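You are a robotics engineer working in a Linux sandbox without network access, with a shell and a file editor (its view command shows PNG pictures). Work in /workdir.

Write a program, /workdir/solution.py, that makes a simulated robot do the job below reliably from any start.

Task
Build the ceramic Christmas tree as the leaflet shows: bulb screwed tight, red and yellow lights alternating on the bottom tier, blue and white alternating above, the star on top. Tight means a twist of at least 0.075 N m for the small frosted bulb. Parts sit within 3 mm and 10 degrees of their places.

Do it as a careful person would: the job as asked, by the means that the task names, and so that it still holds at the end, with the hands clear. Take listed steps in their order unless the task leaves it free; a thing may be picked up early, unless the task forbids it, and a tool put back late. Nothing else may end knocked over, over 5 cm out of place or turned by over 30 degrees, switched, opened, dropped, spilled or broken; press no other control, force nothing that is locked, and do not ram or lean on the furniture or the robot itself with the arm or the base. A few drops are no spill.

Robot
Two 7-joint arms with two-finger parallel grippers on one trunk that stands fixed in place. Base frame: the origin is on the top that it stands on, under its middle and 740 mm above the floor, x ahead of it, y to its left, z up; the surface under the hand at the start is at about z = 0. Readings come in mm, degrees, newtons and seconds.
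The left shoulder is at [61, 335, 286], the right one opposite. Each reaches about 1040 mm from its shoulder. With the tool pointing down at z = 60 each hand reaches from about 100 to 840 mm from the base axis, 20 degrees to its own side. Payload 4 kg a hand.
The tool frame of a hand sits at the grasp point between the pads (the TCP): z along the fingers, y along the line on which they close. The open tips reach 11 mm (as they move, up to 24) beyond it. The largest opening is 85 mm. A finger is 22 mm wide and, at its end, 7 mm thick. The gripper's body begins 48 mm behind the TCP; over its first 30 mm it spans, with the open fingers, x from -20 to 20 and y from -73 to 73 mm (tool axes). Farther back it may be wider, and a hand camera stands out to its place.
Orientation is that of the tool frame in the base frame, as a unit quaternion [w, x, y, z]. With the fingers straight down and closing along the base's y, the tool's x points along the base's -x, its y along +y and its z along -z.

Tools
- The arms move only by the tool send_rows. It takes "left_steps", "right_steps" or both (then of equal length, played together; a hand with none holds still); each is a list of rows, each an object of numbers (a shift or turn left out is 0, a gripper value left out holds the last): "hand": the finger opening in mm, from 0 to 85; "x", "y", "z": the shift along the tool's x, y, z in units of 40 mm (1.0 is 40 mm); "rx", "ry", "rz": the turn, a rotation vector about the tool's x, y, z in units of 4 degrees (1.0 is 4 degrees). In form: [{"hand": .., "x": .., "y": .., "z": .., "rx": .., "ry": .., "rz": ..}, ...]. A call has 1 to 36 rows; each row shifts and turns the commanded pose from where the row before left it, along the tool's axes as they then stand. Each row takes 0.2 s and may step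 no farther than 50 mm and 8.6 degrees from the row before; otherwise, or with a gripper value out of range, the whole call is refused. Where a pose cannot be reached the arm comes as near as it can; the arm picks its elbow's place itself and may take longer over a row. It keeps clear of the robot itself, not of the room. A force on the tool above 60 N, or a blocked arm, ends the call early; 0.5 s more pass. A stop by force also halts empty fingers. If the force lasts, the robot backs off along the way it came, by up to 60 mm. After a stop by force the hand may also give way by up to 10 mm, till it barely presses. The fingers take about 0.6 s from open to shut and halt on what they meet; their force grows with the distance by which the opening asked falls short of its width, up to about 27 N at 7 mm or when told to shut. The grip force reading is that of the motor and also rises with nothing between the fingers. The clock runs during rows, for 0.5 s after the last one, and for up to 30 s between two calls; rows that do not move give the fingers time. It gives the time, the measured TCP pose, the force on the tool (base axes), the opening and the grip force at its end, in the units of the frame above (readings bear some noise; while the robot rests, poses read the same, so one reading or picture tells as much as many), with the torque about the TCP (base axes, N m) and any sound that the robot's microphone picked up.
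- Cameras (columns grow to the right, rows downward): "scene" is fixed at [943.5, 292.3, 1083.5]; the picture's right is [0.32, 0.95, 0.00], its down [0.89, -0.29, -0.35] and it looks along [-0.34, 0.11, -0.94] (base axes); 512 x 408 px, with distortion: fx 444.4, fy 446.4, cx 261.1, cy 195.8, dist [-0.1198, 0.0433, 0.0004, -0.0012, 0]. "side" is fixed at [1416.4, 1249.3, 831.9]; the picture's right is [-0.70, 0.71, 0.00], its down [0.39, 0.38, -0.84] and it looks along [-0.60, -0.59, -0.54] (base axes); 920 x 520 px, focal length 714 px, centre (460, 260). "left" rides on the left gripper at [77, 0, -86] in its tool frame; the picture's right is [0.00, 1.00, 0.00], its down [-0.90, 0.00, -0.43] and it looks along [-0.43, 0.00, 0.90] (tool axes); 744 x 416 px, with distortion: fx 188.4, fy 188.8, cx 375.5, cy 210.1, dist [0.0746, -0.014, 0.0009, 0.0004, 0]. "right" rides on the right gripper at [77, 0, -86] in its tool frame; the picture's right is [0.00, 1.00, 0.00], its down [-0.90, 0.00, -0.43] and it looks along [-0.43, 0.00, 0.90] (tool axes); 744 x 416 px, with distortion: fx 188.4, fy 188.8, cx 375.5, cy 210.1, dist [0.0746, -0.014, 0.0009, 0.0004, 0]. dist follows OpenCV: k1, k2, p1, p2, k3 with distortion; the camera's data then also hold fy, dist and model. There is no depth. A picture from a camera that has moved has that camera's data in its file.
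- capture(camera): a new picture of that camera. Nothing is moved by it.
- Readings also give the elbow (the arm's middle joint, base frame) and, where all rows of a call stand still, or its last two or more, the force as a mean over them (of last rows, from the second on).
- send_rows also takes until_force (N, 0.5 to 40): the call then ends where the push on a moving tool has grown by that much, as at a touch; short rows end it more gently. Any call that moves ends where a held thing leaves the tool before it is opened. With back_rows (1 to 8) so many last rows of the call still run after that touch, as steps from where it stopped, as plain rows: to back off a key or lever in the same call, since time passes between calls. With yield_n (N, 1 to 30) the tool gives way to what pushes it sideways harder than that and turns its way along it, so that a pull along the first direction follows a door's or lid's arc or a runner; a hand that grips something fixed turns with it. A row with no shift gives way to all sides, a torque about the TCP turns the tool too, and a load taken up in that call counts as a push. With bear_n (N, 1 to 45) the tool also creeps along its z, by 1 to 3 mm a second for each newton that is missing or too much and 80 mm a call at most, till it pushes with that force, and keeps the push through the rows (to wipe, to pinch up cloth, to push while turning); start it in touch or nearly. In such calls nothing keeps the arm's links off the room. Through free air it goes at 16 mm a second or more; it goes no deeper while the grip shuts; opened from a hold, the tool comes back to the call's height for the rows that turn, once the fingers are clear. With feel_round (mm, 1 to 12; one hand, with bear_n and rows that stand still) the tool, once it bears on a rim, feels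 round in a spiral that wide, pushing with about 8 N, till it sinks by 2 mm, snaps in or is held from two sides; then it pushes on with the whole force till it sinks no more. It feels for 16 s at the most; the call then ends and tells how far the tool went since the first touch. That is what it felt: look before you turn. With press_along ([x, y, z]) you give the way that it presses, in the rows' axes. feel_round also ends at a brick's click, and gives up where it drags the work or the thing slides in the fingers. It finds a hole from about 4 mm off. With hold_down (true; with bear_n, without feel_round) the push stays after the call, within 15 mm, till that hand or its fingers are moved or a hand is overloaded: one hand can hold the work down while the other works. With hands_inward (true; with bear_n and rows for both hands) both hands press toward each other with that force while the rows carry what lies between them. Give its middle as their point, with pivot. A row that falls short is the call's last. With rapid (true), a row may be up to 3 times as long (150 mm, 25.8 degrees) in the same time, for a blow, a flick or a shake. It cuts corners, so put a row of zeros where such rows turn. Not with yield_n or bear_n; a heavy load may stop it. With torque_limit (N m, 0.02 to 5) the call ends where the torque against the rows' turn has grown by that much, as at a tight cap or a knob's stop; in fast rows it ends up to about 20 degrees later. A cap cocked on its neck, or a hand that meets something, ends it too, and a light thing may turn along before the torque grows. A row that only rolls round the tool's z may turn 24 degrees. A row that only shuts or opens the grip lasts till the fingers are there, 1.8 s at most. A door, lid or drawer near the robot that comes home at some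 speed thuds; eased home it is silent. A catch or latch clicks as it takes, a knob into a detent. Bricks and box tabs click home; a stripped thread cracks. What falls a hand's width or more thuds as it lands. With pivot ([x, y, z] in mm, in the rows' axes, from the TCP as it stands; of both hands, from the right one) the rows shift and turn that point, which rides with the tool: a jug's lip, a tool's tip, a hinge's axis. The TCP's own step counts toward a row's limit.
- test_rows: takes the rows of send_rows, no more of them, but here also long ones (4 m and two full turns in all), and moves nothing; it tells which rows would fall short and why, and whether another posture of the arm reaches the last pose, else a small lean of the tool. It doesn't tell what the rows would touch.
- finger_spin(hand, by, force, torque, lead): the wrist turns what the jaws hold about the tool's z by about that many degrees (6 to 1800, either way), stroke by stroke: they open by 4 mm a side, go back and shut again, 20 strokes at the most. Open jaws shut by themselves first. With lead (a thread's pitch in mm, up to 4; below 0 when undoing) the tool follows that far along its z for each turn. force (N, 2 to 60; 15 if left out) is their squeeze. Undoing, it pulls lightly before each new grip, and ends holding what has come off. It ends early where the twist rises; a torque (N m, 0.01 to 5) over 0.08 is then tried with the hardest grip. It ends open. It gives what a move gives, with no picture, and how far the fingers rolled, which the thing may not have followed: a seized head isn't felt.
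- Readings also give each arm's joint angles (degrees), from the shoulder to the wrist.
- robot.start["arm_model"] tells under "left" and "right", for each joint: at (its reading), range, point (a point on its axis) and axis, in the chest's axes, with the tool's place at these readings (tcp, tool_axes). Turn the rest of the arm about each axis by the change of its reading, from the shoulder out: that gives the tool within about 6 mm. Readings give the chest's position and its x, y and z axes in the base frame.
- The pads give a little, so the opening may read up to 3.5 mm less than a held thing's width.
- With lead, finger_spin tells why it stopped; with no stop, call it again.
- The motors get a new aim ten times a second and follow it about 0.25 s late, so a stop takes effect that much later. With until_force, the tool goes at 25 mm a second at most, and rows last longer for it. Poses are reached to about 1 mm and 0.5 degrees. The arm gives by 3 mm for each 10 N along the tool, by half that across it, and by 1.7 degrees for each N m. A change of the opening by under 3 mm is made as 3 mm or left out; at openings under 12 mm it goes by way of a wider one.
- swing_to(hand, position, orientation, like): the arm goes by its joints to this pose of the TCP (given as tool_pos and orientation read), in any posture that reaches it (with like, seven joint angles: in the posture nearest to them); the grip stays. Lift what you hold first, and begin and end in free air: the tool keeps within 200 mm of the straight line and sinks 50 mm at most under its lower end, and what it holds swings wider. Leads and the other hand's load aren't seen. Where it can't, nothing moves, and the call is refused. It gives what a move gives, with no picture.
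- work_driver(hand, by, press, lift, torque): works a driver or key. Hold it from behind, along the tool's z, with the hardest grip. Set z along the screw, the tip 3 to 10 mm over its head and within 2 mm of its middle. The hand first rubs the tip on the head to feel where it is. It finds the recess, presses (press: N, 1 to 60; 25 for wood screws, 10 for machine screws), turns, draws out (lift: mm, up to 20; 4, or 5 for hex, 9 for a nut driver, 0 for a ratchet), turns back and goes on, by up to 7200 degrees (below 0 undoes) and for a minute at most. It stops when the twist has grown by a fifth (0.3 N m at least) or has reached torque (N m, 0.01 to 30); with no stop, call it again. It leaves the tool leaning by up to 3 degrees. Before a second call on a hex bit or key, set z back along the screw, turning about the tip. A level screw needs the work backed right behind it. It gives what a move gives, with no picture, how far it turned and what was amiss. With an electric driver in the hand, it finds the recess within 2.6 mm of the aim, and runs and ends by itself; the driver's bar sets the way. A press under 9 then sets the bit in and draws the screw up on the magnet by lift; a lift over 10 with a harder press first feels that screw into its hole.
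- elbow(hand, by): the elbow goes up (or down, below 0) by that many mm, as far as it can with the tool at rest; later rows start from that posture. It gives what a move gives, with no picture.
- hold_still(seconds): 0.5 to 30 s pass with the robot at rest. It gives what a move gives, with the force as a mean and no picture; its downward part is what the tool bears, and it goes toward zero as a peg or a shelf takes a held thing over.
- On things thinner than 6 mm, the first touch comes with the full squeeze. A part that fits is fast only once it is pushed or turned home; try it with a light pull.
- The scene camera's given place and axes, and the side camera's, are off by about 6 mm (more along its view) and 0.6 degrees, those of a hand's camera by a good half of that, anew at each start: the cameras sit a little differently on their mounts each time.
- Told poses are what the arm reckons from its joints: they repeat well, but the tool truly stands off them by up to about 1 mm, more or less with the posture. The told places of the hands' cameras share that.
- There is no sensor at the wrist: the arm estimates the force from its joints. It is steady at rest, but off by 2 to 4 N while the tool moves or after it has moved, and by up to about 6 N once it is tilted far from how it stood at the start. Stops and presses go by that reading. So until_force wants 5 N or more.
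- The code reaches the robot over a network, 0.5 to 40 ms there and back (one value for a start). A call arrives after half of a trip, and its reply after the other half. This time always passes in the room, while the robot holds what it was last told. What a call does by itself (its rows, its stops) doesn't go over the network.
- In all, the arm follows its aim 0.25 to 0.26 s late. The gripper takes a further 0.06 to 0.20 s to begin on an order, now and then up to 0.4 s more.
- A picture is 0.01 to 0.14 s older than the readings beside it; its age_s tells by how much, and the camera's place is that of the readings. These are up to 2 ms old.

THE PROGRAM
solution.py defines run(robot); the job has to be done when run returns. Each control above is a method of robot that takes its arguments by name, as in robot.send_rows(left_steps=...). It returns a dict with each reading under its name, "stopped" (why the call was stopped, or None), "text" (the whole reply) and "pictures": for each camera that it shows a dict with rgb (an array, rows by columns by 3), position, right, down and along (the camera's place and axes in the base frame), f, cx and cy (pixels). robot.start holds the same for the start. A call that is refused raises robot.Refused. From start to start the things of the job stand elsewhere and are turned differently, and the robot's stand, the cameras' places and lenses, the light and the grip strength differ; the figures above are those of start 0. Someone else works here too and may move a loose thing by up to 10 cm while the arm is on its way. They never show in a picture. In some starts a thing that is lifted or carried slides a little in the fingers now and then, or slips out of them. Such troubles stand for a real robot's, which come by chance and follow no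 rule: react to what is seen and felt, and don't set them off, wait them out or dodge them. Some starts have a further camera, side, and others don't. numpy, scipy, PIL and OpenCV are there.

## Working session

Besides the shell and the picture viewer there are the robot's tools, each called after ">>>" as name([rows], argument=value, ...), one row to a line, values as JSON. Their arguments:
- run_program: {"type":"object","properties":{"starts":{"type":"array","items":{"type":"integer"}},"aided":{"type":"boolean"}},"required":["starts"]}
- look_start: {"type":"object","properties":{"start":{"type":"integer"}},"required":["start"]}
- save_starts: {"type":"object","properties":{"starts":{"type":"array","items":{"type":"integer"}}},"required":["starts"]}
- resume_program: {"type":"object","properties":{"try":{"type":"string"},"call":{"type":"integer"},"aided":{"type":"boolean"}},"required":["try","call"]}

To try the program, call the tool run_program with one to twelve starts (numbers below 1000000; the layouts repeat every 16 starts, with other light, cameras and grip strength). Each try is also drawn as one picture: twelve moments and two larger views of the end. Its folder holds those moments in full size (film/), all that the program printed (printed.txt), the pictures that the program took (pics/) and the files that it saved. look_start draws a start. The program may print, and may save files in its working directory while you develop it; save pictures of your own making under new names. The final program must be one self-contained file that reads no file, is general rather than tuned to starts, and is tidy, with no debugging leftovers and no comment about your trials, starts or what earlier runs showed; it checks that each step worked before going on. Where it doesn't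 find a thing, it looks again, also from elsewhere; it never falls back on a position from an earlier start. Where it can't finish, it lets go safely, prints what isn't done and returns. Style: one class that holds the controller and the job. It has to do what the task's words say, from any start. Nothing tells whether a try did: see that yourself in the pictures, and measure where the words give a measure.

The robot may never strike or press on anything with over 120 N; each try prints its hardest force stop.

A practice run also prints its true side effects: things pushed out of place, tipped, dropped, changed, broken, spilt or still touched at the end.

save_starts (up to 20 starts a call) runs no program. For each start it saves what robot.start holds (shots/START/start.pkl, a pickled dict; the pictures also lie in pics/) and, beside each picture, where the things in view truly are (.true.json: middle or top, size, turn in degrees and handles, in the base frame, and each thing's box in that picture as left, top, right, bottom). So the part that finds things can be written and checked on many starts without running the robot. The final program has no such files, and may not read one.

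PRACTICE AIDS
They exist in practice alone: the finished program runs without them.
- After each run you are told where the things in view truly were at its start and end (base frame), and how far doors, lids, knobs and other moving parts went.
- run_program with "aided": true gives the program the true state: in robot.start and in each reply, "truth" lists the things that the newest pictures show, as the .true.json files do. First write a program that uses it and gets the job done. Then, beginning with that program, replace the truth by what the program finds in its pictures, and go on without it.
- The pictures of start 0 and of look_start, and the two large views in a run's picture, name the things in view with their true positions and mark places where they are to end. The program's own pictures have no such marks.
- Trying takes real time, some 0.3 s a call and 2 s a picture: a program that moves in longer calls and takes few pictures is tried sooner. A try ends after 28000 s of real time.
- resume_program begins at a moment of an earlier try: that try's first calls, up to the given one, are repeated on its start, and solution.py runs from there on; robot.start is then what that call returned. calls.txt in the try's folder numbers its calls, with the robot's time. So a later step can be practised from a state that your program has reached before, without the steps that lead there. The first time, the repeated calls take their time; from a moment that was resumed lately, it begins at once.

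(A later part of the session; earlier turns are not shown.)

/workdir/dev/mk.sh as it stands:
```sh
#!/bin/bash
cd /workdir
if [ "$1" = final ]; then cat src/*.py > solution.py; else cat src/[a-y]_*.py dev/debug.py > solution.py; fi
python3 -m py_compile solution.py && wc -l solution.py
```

```bash
cd /workdir; cat src/e_move.py src/f_plan.py
```

```text
    # ------------------------------------------------------------------ keeping clear

    def obstacles(self, but=()):
        """The table, the furniture and the known things as prisms."""
        prisms = [(600, 400, 0, 900, 900, 0, 0)]
        prisms += [((x0 + x1) / 2, (y0 + y1) / 2, 0, (x1 - x0) / 2, (y1 - y0) / 2, 0, top) for (x0, x1), (y0, y1), top in FURNITURE]
        for thing in self.things + self.ghosts:
            if thing is not self.held and not any(thing is other for other in but):
                prisms += self.prisms(thing)
        return np.array(prisms)

    def bulk_points(self, thing):
        """Points all over a thing, in its own frame."""
        if thing.kind in BULK:
            return np.vstack([self.ring(radius, height, 48) for radius, top in BULK[thing.kind] for height in (0, top)])
        return np.vstack([corners for _, corners in self.convex_parts(thing)] + [np.zeros((1, 3))])

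    def hand_gaps(self, pose, points, prisms):
        """The gaps between prisms and the arm, with these points of the tool's frame, at a pose."""
        prisms = prisms[self.gaps(pose[:3], prisms)[0] < 320]
        points = self.on(self.frame(pose), points)
        beside, above = self.gaps(points[points[:, 2] < prisms[:, 6].max() + 30], prisms)
        arm_beside, arm_above = self.gaps(self.posture(pose)[0], prisms)
        return np.r_[beside, arm_beside - 65], np.r_[above, arm_above - 65]

    def headroom(self, pose, prisms, opening=None, margin=10):
        """How far the hand, with what it holds, can come down from a pose and still keep its margin; below 0 it is too low."""
        points = np.vstack([self.hand_points(width) for width in {round(self.opening), round(opening or self.opening)}])
        if self.held:
            points = np.r_[points, self.on(self.inverse(self.hold), self.bulk_points(self.held))]
        margins = np.where(prisms[:, 6] > 100, 4, margin)
        prisms = prisms + np.outer(margins, (0, 0, 0, 0, 0, 1, 1))
        beside, above = self.hand_gaps(pose, points, prisms)
        return above[beside < 0].min()

    def strain(self, pose):
        """How awkward a pose is for the arm; infinite where it is out of reach."""
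        _, stretch, (twist, bend, roll) = self.posture(pose)
        if stretch > 722 or abs(twist) > 125 or not 12 < bend < 113 or abs(roll) > 168:
            return np.inf
        return (max(stretch - 670, 0) / 15 + max(abs(roll) - 135, 0) / 15 + max(bend - 100, 25 - bend, 0) / 5
                + max(abs(twist) - 80, 0) / 20)

    def cost(self, pose, opening, prisms, rise):
        """How awkward and how tight a pose is that is come to from rise above it."""
        strain = max(self.strain(pose), self.strain(self.raised(pose, rise)))
        if strain == np.inf:
            return strain
        beside, above = self.hand_gaps(pose, self.hand_points(opening), prisms)
        room = np.maximum(beside - 1.5, 2.5 * above)
        if room.min() < (-0.7 if self.held else 0.3):
            return np.inf
        troubles = sum(np.linalg.norm(pose[:3] - other[:3]) < 15 and np.abs(self.wrap(pose - other))[3:].max() < 12 for other in self.barred)
        return strain + max(6 - room[:, 1:].min(), 0) ** 2 / 6 + abs(self.unwound(pose)[3] - self.pose[3]) / 200 + 2 * troubles

    # ------------------------------------------------------------------ moving

    @staticmethod
    def raised(pose, by):
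        return pose + np.r_[0, 0, by, 0, 0, 0]

    def unwound(self, pose, roll=None):
        """The same pose with its yaw counted so that the last joint stays within its range between any two poses."""
        roll = self.posture(pose)[2][2] if roll is None else roll
        yaw = self.heading(self.on(self.frame(pose), -WRIST * UP) - self.shoulder) - roll - 170
        return np.r_[pose[:3], yaw + self.wrap(pose[3] - yaw), pose[4:]]

    def tool_pose(self, hand):
        w, x, y, z = self.reply[hand + "_orientation"]
        return self.pose_of(Record(p=self.reply[hand + "_tool_pos"], R=Rotation.from_quat((x, y, z, w)).as_matrix()))

    def read(self, reply):
        self.reply = reply
        self.pose = self.unwound(self.tool_pose("left"), reply["left_joint angles"][6])
        self.opening = reply["left_gripper_width"]
        if self.held:
            vars(self.held).update(vars(self.chain(self.frame(self.pose), self.inverse(self.hold))))

    def rows(self, poses, step):
        """The rows that lead from pose to pose, with a halt at each."""
        rows = []
        for start, end in zip(poses, poses[1:]):
            count = int(max(np.linalg.norm((end - start)[:3]) / step, np.abs(end - start)[3:].sum() / 8.4)) + 1
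            marks = [self.frame(pose) for pose in np.linspace(start, end, count + 1)]
            for here, there in zip(marks, marks[1:]):
                change = self.chain(self.inverse(here), there)
                values = np.r_[change.p / 40, Rotation.from_matrix(change.R).as_rotvec(degrees=True) / 4]
                rows.append(dict(zip(("x", "y", "z", "rx", "ry", "rz"), values.tolist())))
            rows.append({})
        return rows

    def call(self, control, **arguments):
        """Works one of the robot's controls, and notices where the held thing has slipped out."""
        try:
            self.read(control(**arguments))
        except self.robot.Refused as refusal:
            raise RuntimeError(f"a move was refused: {refusal}") from refusal
        if self.held and (self.opening < self.width - 4 or "left the tool" in (self.reply["stopped"] or "")):
            slipped, self.held = self.held, None
            slipped.p = slipped.p * (1, 1, 0)
            self.grip(self.width + 8)
            self.lose(slipped, "slipped out of the fingers")

    def send(self, rows, hand="left", **options):
        """Sends rows until they end or the robot stops."""
        for first in range(0, len(rows), 36):
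            self.call(self.robot.send_rows, **{hand + "_steps": rows[first:first + 36]}, **options)
            if self.reply["stopped"]:
                break

    def move(self, *poses, step=40, opening=None):
        """Moves through free air."""
        rows = self.rows([self.pose] + [self.unwound(pose) for pose in poses], step)
        if opening is not None:
            rows[0]["hand"] = opening
        self.send(rows)
        if self.reply["stopped"] or np.linalg.norm((self.pose - poses[-1])[:3]) > 8:
            raise RuntimeError(f"the hand didn't get to its place ({self.reply['stopped']})")

    def feel(self, pose, step, force):
        """Moves slowly towards a pose until the hand meets something. Returns how far it stayed short."""
        self.send(self.rows([self.pose, self.unwound(pose)], step), until_force=force)
        return np.linalg.norm((self.pose - pose)[:3])

    def grip(self, opening):
        self.send([{"hand": opening}])

    def route(self, waypoints, opening, least):
        """The lowest way over these poses that clears everything, and how awkward it is; infinite if it is out of reach."""
        way = waypoints[:1]
        for a, b in zip(waypoints, waypoints[1:]):
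            way += list(np.linspace(a, b, int(np.abs((b - a) / (130, 130, np.inf, 60, 17, 17)).max()) + 2)[1:])
        way, prisms = np.array(way), self.obstacles()
        needed = [max([least] + [pose[2] - self.headroom(pose, prisms, opening) for pose in np.linspace(a, b, 14)])
                  for a, b in zip(way, way[1:])]
        levels = np.minimum(np.maximum.accumulate(needed), np.maximum.accumulate(needed[::-1])[::-1])
        way[:, 2] = np.maximum(np.r_[way[0, 2], levels], np.r_[levels, way[-1, 2]])
        strain = max(map(self.strain, np.linspace(way[:-1], way[1:], 8)[1:-1].reshape(-1, 6)))
        return strain + max(levels.max() - max(waypoints[0][2], waypoints[-1][2]), 0) / 20, way

    def travel(self, goal, opening=None, least=0):
        """Goes to a pose, or as low over it as leaves room all round. Where the straight way is awkward, goes by the middle."""
        start, goal = self.pose, self.unwound(goal)

        def inward(pose):
            offset = np.r_[max(pose[0], 500), pose[1]] - self.shoulder[:2]
            return np.r_[self.shoulder[:2] + offset * min(1, 600 / np.linalg.norm(offset)), 0, pose[3], 0, 0]

        cost, way = self.route([start, goal], opening, least)
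        if cost > 2:
            detour_cost, detour = self.route([start, inward(start), inward(goal), goal], opening, least)
            cost, way = (detour_cost, detour) if detour_cost + 1 < cost else (cost, way)
        if cost == np.inf:
            raise RuntimeError("there is no clear way for the hand")
        way = [start, *way, self.raised(goal, max(-self.headroom(goal, self.obstacles(), opening), 0))]
        for before, pose in zip(way, way[1:]):
            if np.abs(pose - before).max() > 0.5:
                self.move(pose, opening=opening)
                self.lift_elbow()
        if opening and abs(self.opening - opening) > 3:
            self.grip(opening)

    def lift_elbow(self):
        """Left to itself the arm swings its elbow aside, and so down towards the leaflet."""
        if self.reply["left_elbow"][2] < 530 and abs(self.reply["left_joint angles"][2]) > 20:
            self.call(self.robot.elbow, hand="left", by=250)

    def withdraw(self, by):
        self.move(self.raised(self.pose, by), step=20)

    # ------------------------------------------------------------------ looking

    def look(self):
        return self.as_view(self.robot.capture(camera="left")["pictures"]["left"], self.frame(self.pose), self.opening)

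    def look_from(self, x, y, yaw, height=260):
        """A view with the camera straight over a place."""
        def pose_at(turn, tilt):
            angles = (yaw + turn, 0, tilt)
            pose = np.r_[(x, y, height) - self.hand_axes(angles) @ CAMERA, angles]
            return self.raised(pose, max(-self.headroom(pose, prisms, margin=25), 0))

        prisms = self.obstacles()
        poses = [(pose_at(turn, tilt), abs(turn) / 30 + abs(tilt + 8) / 5) for turn in range(-180, 180, 30) for tilt in (-8, 8, -24)]
        pose = min(poses, key=lambda entry: self.strain(entry[0]) + entry[0][2] / 30 + entry[1])[0]
        self.travel(pose, least=height - 110)
        return self.without(self.look(), [self.held])

    def look_round(self):
        """Views of the whole table, each time from somewhat other places."""
        x, y = self.random.uniform(-1, 1, 2) * (20, 50) * (self.troubles > 0)
        return [self.look_from(x + place[0], y + place[1], place[2]) for place in SURVEY]

    def survey(self):
        """Looks over the whole table, sets up the camera and finds the things."""
        views = self.look_round()
        self.calibrate(views)
        self.take_stock(views)
        x, y, _ = self.one("tray").p
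        self.surveyed = self.calibrate(views + [self.look_from(x, y, yaw, 170) for yaw in (-270, -190, -110, -30)])
        if not self.surveyed:
            self.things = []
            raise RuntimeError("the tray's holes, by which the camera is set up, are not to be made out")

    def lose(self, thing, why):
        """Gives up a thing's place as unknown, with all that sits on it. What is built on the base is kept as one."""
        self.lost_at, self.inspected = thing.p, False
        gone = self.load(thing)
        if thing.kind == "base" and len(gone) > 1:
            self.adrift = True
        else:
            self.things = [other for other in self.things if not any(other is one for one in gone)]
            self.ghosts += gone
        raise RuntimeError(f"the {thing.kind} {why}")

    def search(self):
        """Looks for the missing things, first round the place where one was lost, then all over the table."""
        (x0, x1), (y0, y1) = TABLE
        if (self.missing() or self.adrift) and self.lost_at is not None:
            places = np.clip(self.ring(60, 0, 3, self.lost_at)[:, :2], (x0 + 70, y0 + 130), (x1 - 50, y1 - 50))
            self.lost_at = None
            self.take_stock([self.look_from(x, y, self.pose[3]) for x, y in places])
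        if self.missing() or self.adrift:
            self.take_stock(self.look_round())
        if self.adrift:
            raise RuntimeError("the tree is not to be seen")

    # ------------------------------------------------------------------ choosing grips and places

    @staticmethod
    def seat(host, position, depth, period=15, spare=0.0, R=np.eye(3)):
        """A place on a host, or on the table. A thing enters it by depth, and may be let go spare above it."""
        return Record(host=host, p=np.array(position, float), R=R, depth=depth, turns=range(0, 360, period), spare=spare)

    def seat_frame(self, seat, turn=0):
        return self.chain(*[seat.host] if seat.host else [], seat, self.thing(None, (0, 0, 0), turn))

    def seated(self, kind, colour, seat, turn=0):
        thing = self.thing(kind, (0, 0, 0), 0, colour)
        self.settle(thing, seat, turn)
        return thing

    def settle(self, thing, seat, turn):
        vars(thing).update(vars(self.seat_frame(seat, turn)), seat=seat if seat.host else None,
                           level=seat.p[2] + (seat.host.level if seat.host else 0))

    def sits(self, thing):
        """Whether a thing stands in the middle of its seat, and is turned as the leaflet asks."""
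        local = self.chain(self.inverse(self.seat_frame(thing.seat)), thing)
        period = thing.seat.turns.step
        return np.hypot(*local.p[:2]) < 4 and abs(self.wrap(self.heading(local.R[:, 0]), period)) < 8

    def root(self, thing):
        return self.root(thing.seat.host) if thing.seat else thing

    def load(self, thing):
        """A thing and all that sits on it."""
        return [thing] + [one for other in self.things if other.seat and other.seat.host is thing for one in self.load(other)]

    def shift(self, thing, change):
        for one in self.load(thing):
            vars(one).update(vars(self.chain(change, one)))

    def free(self, seats):
        return [seat for seat in seats if not any(
            thing.seat and thing.seat.host is seat.host and np.allclose(thing.seat.p, seat.p) for thing in self.things)]

    def tray_seats(self):
        return self.free([self.seat(tray, hole - 12 * UP, 12, spare=5) for tray in self.all_of("tray") for hole in TRAY_HOLES])

    def block_seats(self, kind):
        foot = {"star": STAR_FOOT, "bulb": BULB_HOLE - 12 * UP}.get(kind)
        return [self.seat(block, foot, 12) for block in self.all_of("block") if foot is not None]

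    def stack_seats(self, kind):
        host, height, depth, period = STACK.get(kind, (None,) * 4)
        return [self.seat(under, height * UP, depth, period) for under in self.all_of(host) if self.root(under).kind == "base"]

    def socket_seats(self, colour):
        """The free sockets for a colour: every other one of its tier, counted from the same line on both tiers."""
        kind = next(kind for kind, colours in LIGHTS.items() if colour in colours)
        seats = []
        for tier in self.on_tree(kind):
            first = LIGHTS[kind].index(colour) + round(self.heading(self.one("large").R.T @ tier.R[:, 0]) / 60)
            seats += [self.seat(tier, socket * (1, 1, 0) + 10 * UP, 11.5) for socket in self.sockets(kind)[first % 2::2]]
        return self.free(seats)

    def on_tree(self, kind, colour=None):
        return [thing for thing in self.all_of(kind, colour) if thing.seat and self.root(thing).kind == "base"]

    def hand_pose(self, frame, hold):
        return self.pose_of(self.chain(frame, hold))

    def peek_pose(self, thing, pose):
        """From a held thing's last pose, one in which the camera looks past it and the fingers at what it is to go on."""
        back = max(BULK[thing.kind][0][0] + 30, 77) if thing.kind in TIERS else 35
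        return pose + np.r_[70 * UP - back * self.hand_axes((pose[3], 0, 0))[:, 0], 0, 0, 0]

    def placing(self, thing, hold, width, seats):
        """The easiest (cost, seat, turn) at which the hand can put in a thing that it holds like this."""
        prisms, opening = self.obstacles([thing]), round(width + 8)
        best = (np.inf, None, None)
        for seat in seats:
            for turn in seat.turns:
                pose = self.raised(self.hand_pose(self.seat_frame(seat, turn), hold), seat.spare)
                cost = self.cost(pose, opening, prisms, 45)
                if seat.host and cost < best[0]:
                    cost = max(cost, self.cost(self.peek_pose(thing, pose), opening, prisms, 0))
                best = min(best, (cost, seat, turn), key=lambda entry: entry[0])
            if best[0] < 0.8:
                break
        return best

    def taking(self, thing, style, prisms):
        """The easiest way to take a thing in this style."""
        tilt, x, z, along, width, *swing = style
        axes = self.turn("x", sum(swing)) @ self.hand_axes((0, 0, tilt))
        turns = GRIPS[thing.kind].turns if self.upright(thing) else (self.heading(-tilt * thing.R[2]),)
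        holds = [self.chain(self.thing(None, (0, 0, 0), turn), Record(p=along * UP - axes @ (x, 0, z), R=axes)) for turn in turns]
        best = Record(cost=np.inf)
        for tightness, spare in enumerate(GRIPS[thing.kind].spares):
            for hold in holds if best.cost > 2 else ():
                cost = tightness + self.cost(self.hand_pose(thing, hold), round(width + spare), prisms, 55)
                if cost < best.cost:
                    best = Record(cost=cost, hold=hold, along=along, width=width, opening=width + spare)
        return best

    def plan(self, thing, seats):
        """The easiest grip on a thing with which it can also be put in one of the seats, or None."""
        grips, prisms = GRIPS[thing.kind], self.obstacles([thing])
        styles = grips.upright if self.upright(thing) else grips.standing_up if self.upright(seats[0]) else grips.shifting
        best = Record(cost=np.inf)
        for rank, style in enumerate(styles):
            if best.cost < 1 + 0.5 * rank:
                break
            option = self.taking(thing, style, prisms)
            option.cost += 0.5 * rank
            if option.cost < best.cost:
                option.cost += self.placing(thing, option.hold, option.width, seats)[0]
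                best = min(best, option, key=lambda option: option.cost)
        return best if best.cost < np.inf else None

    def laying_seats(self, thing):
        """Clear places on the table, near a lying thing, from which it could be stood up with ease."""
        spots = np.array([(x, y, 0) for x in range(460, 701, 30) for y in range(120, 801, 30)], float)
        spots = spots[~self.covered(spots, [other for other in self.things if other is not thing], 45)]
        prisms, seats = self.obstacles([thing]), []
        for spot, heading in product(sorted(spots, key=lambda spot: np.linalg.norm(spot - thing.p)), range(0, 360, 30)):
            laid = self.laid(thing.kind, spot, heading)
            if self.taking(laid, GRIPS[thing.kind].standing_up[0], prisms).cost < 1.5:
                seats.append(self.seat(None, laid.p, 0, 180, R=laid.R))
                if len(seats) == 6:
                    break
        return seats
```

```bash
cd /workdir; cat src/g_hand.py src/h_job.py src/z_run.py; cat dev/t2.py
```

```text
    # ------------------------------------------------------------------ taking and placing

    def refit(self, thing, view, moved):
        """Corrects a thing's pose from a view, and with it that of moved and its load. Returns whether it is still there."""
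        view = self.without(view, [self.held] + self.load(thing)[1:])
        turn = 0 if thing.kind in ("base", "peg", "bulb") and self.upright(thing) else 1.5
        for spread in (2,) if thing.kind in SMALL else (2, 5):
            fitted = Record(**vars(thing))
            if thing.kind in BULK:
                fitted.p = np.r_[thing.p[:2], thing.level]
            self.fit(fitted, [view], (spread, spread, 0.5 * (thing.kind in BULK), 0, 0, turn * spread))
            thing.seen, thing.sharp = fitted.seen, fitted.sharp
            if not fitted.seen < self.enough(thing) and np.linalg.norm(fitted.p - thing.p) < 3 * spread:
                self.shift(moved, self.chain(fitted, self.inverse(thing)))
                return True
        return False

    def refit_stack(self, host, view):
        """Corrects the pose of what a thing is to go on. The tiers shift a little on one another, so each is fitted."""
        root = self.root(host)
        parts = [part for part in self.load(root) if part.kind in TIERS] or [root]
        for part in parts:
            if not self.refit(part, view, root if part is parts[0] else part) and part is host:
                self.lose(root, "isn't where it was")

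    def refit_held(self, view):
        """Finds how the held thing sits in the fingers now, for it may have slid."""
        spread = (1.5, 0.5, 2.5, 0.7, 1, 3) if self.held.kind in TIERS else (1, 0.3, 1, 0.5, 1.5, 5 * (self.held.kind == "star"))
        self.fit(self.held, [view], spread, view.tool.R, 0.03)
        self.hold = self.chain(self.inverse(self.held), view.tool)

    def reach(self, thing, hold, opening, landmark):
        """Brings the open fingers round a thing, after a close look at it or at what it stands in."""
        self.aim = self.hand_pose(thing, hold)
        self.travel(self.raised(self.aim, 55), opening)
        if self.pose[2] > self.aim[2] + 100:
            self.feel(self.raised(self.aim, 80), 5, 8)
        if not self.refit(landmark, self.look(), landmark):
            self.lose(self.root(landmark), "isn't where it was")
        pose = self.hand_pose(thing, hold)
        self.move(np.r_[pose[:2], self.pose[2], pose[3:]])
        if self.feel(pose, 5, 8) > 3 and self.feel(pose, 2, 8) > 3:
            self.lose(thing, "is in the fingers' way, or something near it")

    def close_on(self, thing, width, opening):
        self.grip(0)
        if abs(self.opening - width) > 3:
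            self.grip(opening)
            self.lose(thing, "didn't come between the fingers")

    def pick(self, thing, plan):
        self.inspected = False
        self.reach(thing, plan.hold, plan.opening, thing)
        self.close_on(thing, plan.width, plan.opening)
        tool = self.frame(self.pose)
        across = tool.R[:, 1]
        thing.p = thing.p + across * (across @ (tool.p - self.on(thing, plan.along * UP)))
        self.origin = thing.seat or self.seat(None, thing.p, 0, 360, R=thing.R)
        self.held, self.hold, self.width, thing.seat = thing, self.chain(self.inverse(thing), tool), self.opening, None
        self.draw_out()
        self.move(self.raised(self.pose, 18), step=6)

    def draw_out(self):
        """Where the held thing reaches under the tree, draws it out from there."""
        for large in self.on_tree("large"):
            under = 4 - self.gaps(self.on(self.held, self.bulk_points(self.held)), self.prisms(large)[:1])[0].min()
            if under > 0 and self.held.p[2] < large.p[2] - 10:
                away = (self.held.p - large.p) * (1, 1, 0)
                lifted = self.raised(self.pose, 2)
                self.move(lifted, lifted + np.r_[away * under / np.linalg.norm(away), 0, 0, 0], step=4)

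    def over_seat(self, seat, turn, height, offset=(0, 0)):
        """The pose that holds the held thing at a height over its place in a seat."""
        return self.hand_pose(self.seat_frame(seat, turn), self.hold) + np.r_[offset, height, 0, 0, 0]

    def line_up(self, seat, turn):
        """Looks at the held thing and at what it is to go on, and brings it close over its seat."""
        thing, host = self.held, seat.host
        self.aim = self.over_seat(seat, turn, 0)
        if host:
            self.travel(self.peek_pose(thing, self.aim))
            view = self.look()
            self.refit_held(view)
            self.refit_stack(host, view)
            if thing.kind in TIERS:
                # The play of the tiers must not add up, so each goes a little towards the base's axis.
                inward = (self.root(host).p - host.p) @ host.R * (1, 1, 0)
                seat.p = seat.p * UP + inward / max(np.linalg.norm(inward), 1)
        self.travel(self.over_seat(seat, turn, seat.depth + 12))
        if thing.kind in TIERS or not host:
            self.refit_held(self.look())

    def height_in(self, seat):
        return (self.held.p - self.seat_frame(seat).p)[2]

    def insert(self, seat, turn):
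        """Lowers the held thing into a seat. Where it meets the rim, tries again a little to the side."""
        tier = self.held.kind in TIERS
        force, home = (10, 6) if tier else (6, seat.spare + 3)
        for tries, offset in enumerate([(0, 0), (0, 0), *self.ring(1.5, 0, 5)[:, :2], *self.ring(3, 0, 8)[:, :2]]):
            self.feel(self.over_seat(seat, turn, seat.depth + 4, offset), 5, force)
            self.feel(self.over_seat(seat, turn, seat.spare - 3, offset), 1.5, force)
            if home < self.height_in(seat) + 1 < seat.depth - 4:
                self.feel(self.over_seat(seat, turn, seat.spare - 3, offset), 1, force + 6)
            if self.height_in(seat) < home:
                return
            if not tier and not tries:
                # A picture leaves open how far off a small thing is; that it stands on the rim settles it.
                sight = self.held.p - self.on(self.frame(self.pose), CAMERA)
                sight /= np.linalg.norm(sight)
                self.held.p = self.held.p + sight * np.clip((seat.depth - 0.5 - self.height_in(seat)) * sight[2] / (sight[2] ** 2 + 0.1), -3, 3)
                self.hold = self.chain(self.inverse(self.held), self.frame(self.pose))
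            self.move(self.raised(self.pose, 5 if tries % 6 else 12), step=5)
            if tries % 6 == 0 and (tier or tries):
                self.line_up(seat, turn)
        raise RuntimeError(f"the {self.held.kind} doesn't go into its place")

    def place(self, seats):
        """Puts the held thing into the easiest of the seats, and checks it there. Returns whether one could be reached."""
        thing = self.held
        _, seat, turn = self.placing(thing, self.hold, self.width, seats)
        if seat is None:
            return False
        self.line_up(seat, turn)
        self.insert(seat, turn)
        self.held = None
        self.grip(self.width + 8)
        self.settle(thing, seat, turn)
        self.withdraw(45)
        self.confirm(thing, self.look())
        return True

    def confirm(self, thing, view):
        """Checks that a thing is where it was put."""
        if thing.seat and thing.kind == "bulb":
            return      # white on white: the fingers check it as they come to turn it
        if thing.seat and thing.kind in SMALL:
            fitted = Record(**vars(thing))
            self.fit(fitted, [view], (1, 1, 0, 0, 0, 4 * (thing.kind == "star")), caution=0.05)
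            if fitted.seen < self.enough(thing):
                self.lose(thing, "doesn't stand in its place")
            return
        if not self.refit(thing, view, thing):
            self.lose(thing, "isn't where it was put")
        if thing.seat and not self.sits(thing):
            thing.seat = None
            raise RuntimeError(f"the {thing.kind} sits askew")

    # ------------------------------------------------------------------ the job

    def loose_lights(self, colour=None):
        """The lights that aren't on the tree: lying ones first, then the nearest."""
        lights = [peg for peg in self.all_of("peg", colour) if not peg.seat or peg.seat.host.kind == "tray"]
        return sorted(lights, key=lambda peg: (self.upright(peg), peg.seat is not None, np.linalg.norm(peg.p - self.pose[:3])))

    def moves(self, things, goals):
        """The moves (thing, seats) that may get one of these things towards the goals, the most direct first."""
        for thing in things:
            yield thing, goals
        for thing in things:
            if thing.kind == "peg" and not thing.seat:
                yield thing, self.tray_seats()
        for thing in things:
            if not self.upright(thing):
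                yield thing, self.laying_seats(thing)
        for thing, peg in product(things, self.loose_lights()):
            if not peg.seat and 0 < np.linalg.norm(peg.p - thing.p) < 80:
                yield peg, self.tray_seats()

    def bring(self, things, goals):
        """Makes the next move that gets one of these things towards one of the goals."""
        if not things or not goals:
            raise RuntimeError("a part is not to be seen")
        seats = goals if any(thing is self.held for thing in things) else []
        if not self.held:
            plans = ((thing, seats, self.plan(thing, seats)) for thing, seats in self.moves(things, goals) if seats)
            thing, seats, plan = next((entry for entry in plans if entry[2]), (None,) * 3)
            if not plan:
                self.lose(things[0], "offers no grip")
            self.pick(thing, plan)
        if not self.place(seats):
            self.barred.append(self.aim)
            self.put_away()

    def put_away(self):
        """Parks the held thing in the tray, or puts it back."""
        thing = self.held
        if not (thing.kind == "peg" and self.place(self.tray_seats()) or self.place([self.origin])):
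            raise RuntimeError(f"there is no place for the {thing.kind}")

    def hemmed_in(self, peg):
        """Whether the tree, once it is built, would cover a loose light or leave the hand no room at it."""
        x, y, _ = self.one("base").p
        if peg.seat or np.linalg.norm(self.on(peg, 20 * UP)[:2] - (x, y)) > 170:
            return False
        prisms = np.r_[self.obstacles([peg]), [(x, y, 0, 0, 0, radius, top) for radius, top in TREE]]
        styles = GRIPS["peg"].upright if self.upright(peg) else GRIPS["peg"].shifting
        return self.gaps(self.on(peg, 20 * UP), prisms[-len(TREE):])[0].min() < 25 or all(
            self.taking(peg, style, prisms).cost > 6 for style in styles)

    def stack(self, kind):
        """Sets a part on the one under it. Before the large tier, lights that stand too close go to the tray."""
        close = list(filter(self.hemmed_in, self.loose_lights())) if kind == "large" else []
        if close:
            self.bring(close, self.tray_seats())
        else:
            self.bring(self.all_of(kind), self.stack_seats(kind))

    def set_light(self, colour):
        self.bring(self.loose_lights(colour), self.socket_seats(colour))

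    def spin(self, degrees):
        """Turns the bulb. Returns whether the twist rose to the tight one, and after how many degrees."""
        self.call(self.robot.finger_spin, hand="left", by=degrees, torque=TIGHT, lead=np.copysign(2.5, degrees), force=20)
        rolled = abs(self.reply.get("fingers rolled", 0))
        self.wound += np.copysign(rolled, degrees)
        return "twist" in (self.reply["stopped"] or ""), rolled

    def screw_bulb(self):
        """Screws the bulb in until, well down its thread, it doesn't give to a second try."""
        if not self.all_of("bulb"):     # the one place where it doesn't show is the base, so the fingers feel for it there
            self.things += [self.seated("bulb", None, seat) for seat in self.stack_seats("bulb")]
        if not self.on_tree("bulb"):
            self.wound = 0
            return self.stack("bulb")
        bulb = self.one("bulb")
        self.settle(bulb, bulb.seat, 0)
        hold = Record(p=(49 - min(self.wound / 144, 6)) * UP, R=self.hand_axes((0, 0, 0)))
        holds = [self.chain(self.thing(None, (0, 0, 0), turn), hold) for turn in range(0, 360, 10)]
        self.reach(bulb, min(holds, key=lambda hold: abs(self.posture(self.hand_pose(bulb, hold))[2][2])), 36, self.one("base"))
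        self.close_on(bulb, 2 * LYING["bulb"][1], 36)
        for _ in range(6):
            stiff, rolled = self.spin(1000)
            self.tight = stiff and rolled < 40 and self.wound > 540
            if self.tight or self.wound > 1900:
                break
            if stiff and self.wound <= 540:
                self.spin(-180)
        self.withdraw(45)
        if not self.tight:
            self.wound = min(self.wound, 720)
            raise RuntimeError("the bulb doesn't get tight")

    def inspect(self):
        """Looks at the finished tree from all round, and ends high over it."""
        large = self.one("large")
        for x, y, _ in self.on(large, self.sockets("large")):
            view = self.look_from(x, y, self.pose[3])
            for peg in self.on_tree("peg"):
                if np.hypot(*(peg.p[:2] - (x, y))) < 35:
                    self.confirm(peg, view)
        self.confirm(self.one("star"), self.look_from(*self.on(self.one("star"), (0, 45, 0))[:2], self.pose[3], 360))
        self.inspected = True

    def open_steps(self):
        """What is still to do, in the leaflet's order, as (name, next move)."""
        if not self.surveyed:
            yield "finding the parts", self.survey
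        if self.adrift:
            yield "finding the tree", self.search
        if not self.tight:
            yield "screwing the bulb tight", self.screw_bulb
        for kind in ("large", "medium", "top", "star"):
            if not self.on_tree(kind):
                yield f"setting on the {kind}" + " tier" * (kind in LIGHTS), partial(self.stack, kind)
            for colour in LIGHTS.get(kind, ()):
                if len(self.on_tree("peg", colour)) < PARTS["peg", colour]:
                    yield f"setting the {colour} lights", partial(self.set_light, colour)
        if not self.inspected:
            yield "checking the tree", self.inspect

    def get_ready(self):
        """Lifts both hands, and parks the right one."""
        for hand in ("left", "right"):
            pose = self.tool_pose(hand)
            way = [pose, self.raised(pose, max(340 - pose[2], 1))] + [np.r_[400, -250, 340, 0, 0, 0]] * (hand == "right")
            self.send(self.rows(way, 40), hand)
        self.move(np.r_[540, 720, 340, -20, 0, 0])

    def recover(self):
        """After trouble: gets the hand clear, and looks for what is missing."""
        if self.aim is not None:
            self.barred.append(self.aim)
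        self.aim = None
        self.lift_elbow()
        if self.pose[2] < 200:
            self.withdraw(30)
        if self.surveyed:
            self.search()

    def let_go(self):
        """Sets down what the hand holds, at worst right where it is, and lifts the hand."""
        if self.held and not self.attempt(self.put_away) and self.held:
            self.attempt(partial(self.feel, self.raised(self.pose, -self.held.p[2] - 3), 3, 6))
            self.held = None
            self.attempt(partial(self.grip, min(self.width + 14, 85)))
        self.attempt(partial(self.withdraw, 60))

    def attempt(self, action):
        """Returns whether an action went through without trouble."""
        try:
            action()
        except RuntimeError as trouble:
            print(f"Trouble: {trouble}.")
            self.troubles += 1
            return False
        return True

    def build(self):
        """Works through the open steps, until there are none or the troubles have no end."""
        self.attempt(self.get_ready)
        failures = 0
        for _ in range(120):
            steps = list(self.open_steps())
            if not steps:
                print("The tree is built.")
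                return
            failures = 0 if self.attempt(steps[0][1]) else failures + 1
            if failures > 7 or self.troubles > 30:
                break
            if failures:
                self.attempt(self.recover)
        self.let_go()
        print("Not done:", ", ".join(name for name, _ in self.open_steps()) + ".")


def run(robot):
    TreeBuilder(robot).build()
from off import *
import json
def true_things(s):
    T={}
    for f in glob.glob(f'/workdir/shots/{s%16}/pics/*.true.json'):
        for t in json.load(open(f))['things']: T[tuple(t['centre'])]=t
    return list(T.values())
def scan(s,d=None):
    b=blank(); V=[vw(b,f) for f in sorted(glob.glob(f'{d or "data/%d"%s}/x_s*.pkl'))]
    t0=time.time(); okc=b.calibrate(V); t1=time.time()
    b.take_stock(V); F=b.things; t2=time.time()
    T=true_things(s)+truth(V); print(s,okc,'t',np.diff([t0,t1,t2]).round(1),b.missing(),end=' ')
    out=[]
    for f in F:
        if f.kind in BULK:
            t=[t for t in T if f.kind in t['name']][0]; e=f.p[:2]-t['centre'][:2]; ya=b.wrap(b.heading(f.R[:,0])-t['yaw'],30 if f.kind=='top' else 60)*(f.kind!="base")
            if f.seen<.85 or np.abs(e).max()>2 or abs(ya)>2: out.append(f'{f.kind[:3]} {f.seen:.2f} ({e[0]:.1f},{e[1]:.1f},{ya:.1f})')
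        elif f.kind=='peg':
            c=b.on(f,UP*18); t=min([t for t in T if f.colour+' peg' in t['name']],key=lambda t:np.linalg.norm(c-t['centre'])); e=c-t['centre']
            if f.seen<.85 or np.abs(e).max()>2 or f.R[2,2]<.5: out.append(f'{f.colour[0]}{"L"*int(f.R[2,2]<.5)} {f.seen:.2f}'+(f' {c.round()} ({e[0]:.1f},{e[1]:.1f},{e[2]:.0f})' if np.abs(e).max()>2 else ''))
        elif f.seen<.85: out.append(f'{f.kind} {f.seen:.2f}')
    print(' | '.join(out),flush=True)
    pickle.dump((b.mount,b.grey,F),open(f'data/found{s}.pkl','wb'))
    return b,V,F
if __name__=='__main__':
    for s in map(int,sys.argv[1:]): scan(s)
```

```bash
cd /workdir; export OMP_NUM_THREADS=1; dev/mk.sh; (python3 dev/t2.py 0 1 2 3 4 5 6 7 > /tmp/a.txt 2>&1 &  python3 dev/t2.py 8 9 10 11 12 13 14 15 > /tmp/b.txt 2>&1; wait); cat /tmp/a.txt /tmp/b.txt
```

```text
1563 solution.py
0 True t [ 2.1 29.7] [] lar 0.75 (-0.7,-2.2,-0.4) | med 0.81 (-0.3,-1.1,-0.1)
1 True t [ 1.4 22.3] [] med 0.84 (-0.2,-0.4,0.2)
2 True t [ 1.1 22.8] [] lar 0.75 (-0.0,0.2,-0.1) | med 0.79 (-0.1,0.1,-0.1)
3 True t [ 1.2 21.5] [] lar 0.77 (-1.7,-0.9,-0.5) | med 0.82 (-0.5,-0.5,-0.6) | rL 1.00
4 True t [ 1.8 27. ] [] lar 0.74 (0.5,1.4,0.2) | med 0.83 (0.7,1.1,-0.3)
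5 True t [ 1.3 28. ] [] lar 0.74 (0.3,-1.0,0.2) | med 0.78 (0.3,-0.3,0.2)
6 True t [ 1.6 22.7] [] lar 0.84 (0.1,0.9,-0.5) | med 0.81 (0.4,0.2,0.0)
7 True t [ 1.4 22.2] [] lar 0.82 (-0.3,-1.6,-0.4) | med 0.81 (0.2,-1.2,0.1) | rL 1.00
8 True t [ 1.8 29.1] [] lar 0.76 (0.4,-1.0,-0.3)
9 True t [ 2.3 21.9] [] lar 0.76 (0.3,-0.1,-0.1) | med 0.77 (0.9,-0.6,0.1)
10 True t [ 1.5 20.4] [] lar 0.85 (-0.7,-0.2,0.5)
11 True t [ 1.2 26.1] [] lar 0.78 (0.0,-0.2,0.2) | med 0.80 (-0.1,-0.2,0.1) | yL 0.95
12 True t [ 1.1 23.7] [] lar 0.81 (-0.8,0.9,-0.1) | med 0.82 (0.0,0.8,-0.0)
13 True t [ 1.8 30.8] [] lar 0.83 (0.4,0.6,0.1) | med 0.83 (-0.2,-0.0,-0.3) | wL 0.99
14 True t [ 1.1 24.5] [] lar 0.78 (-0.2,0.2,-0.1) | med 0.81 (-1.1,0.5,-0.2) | bL 1.00 | wL 1.00
15 True t [ 1.9 28.9] [] lar 0.74 (1.2,0.7,-0.3) | med 0.80 (0.8,0.1,-0.2)
```

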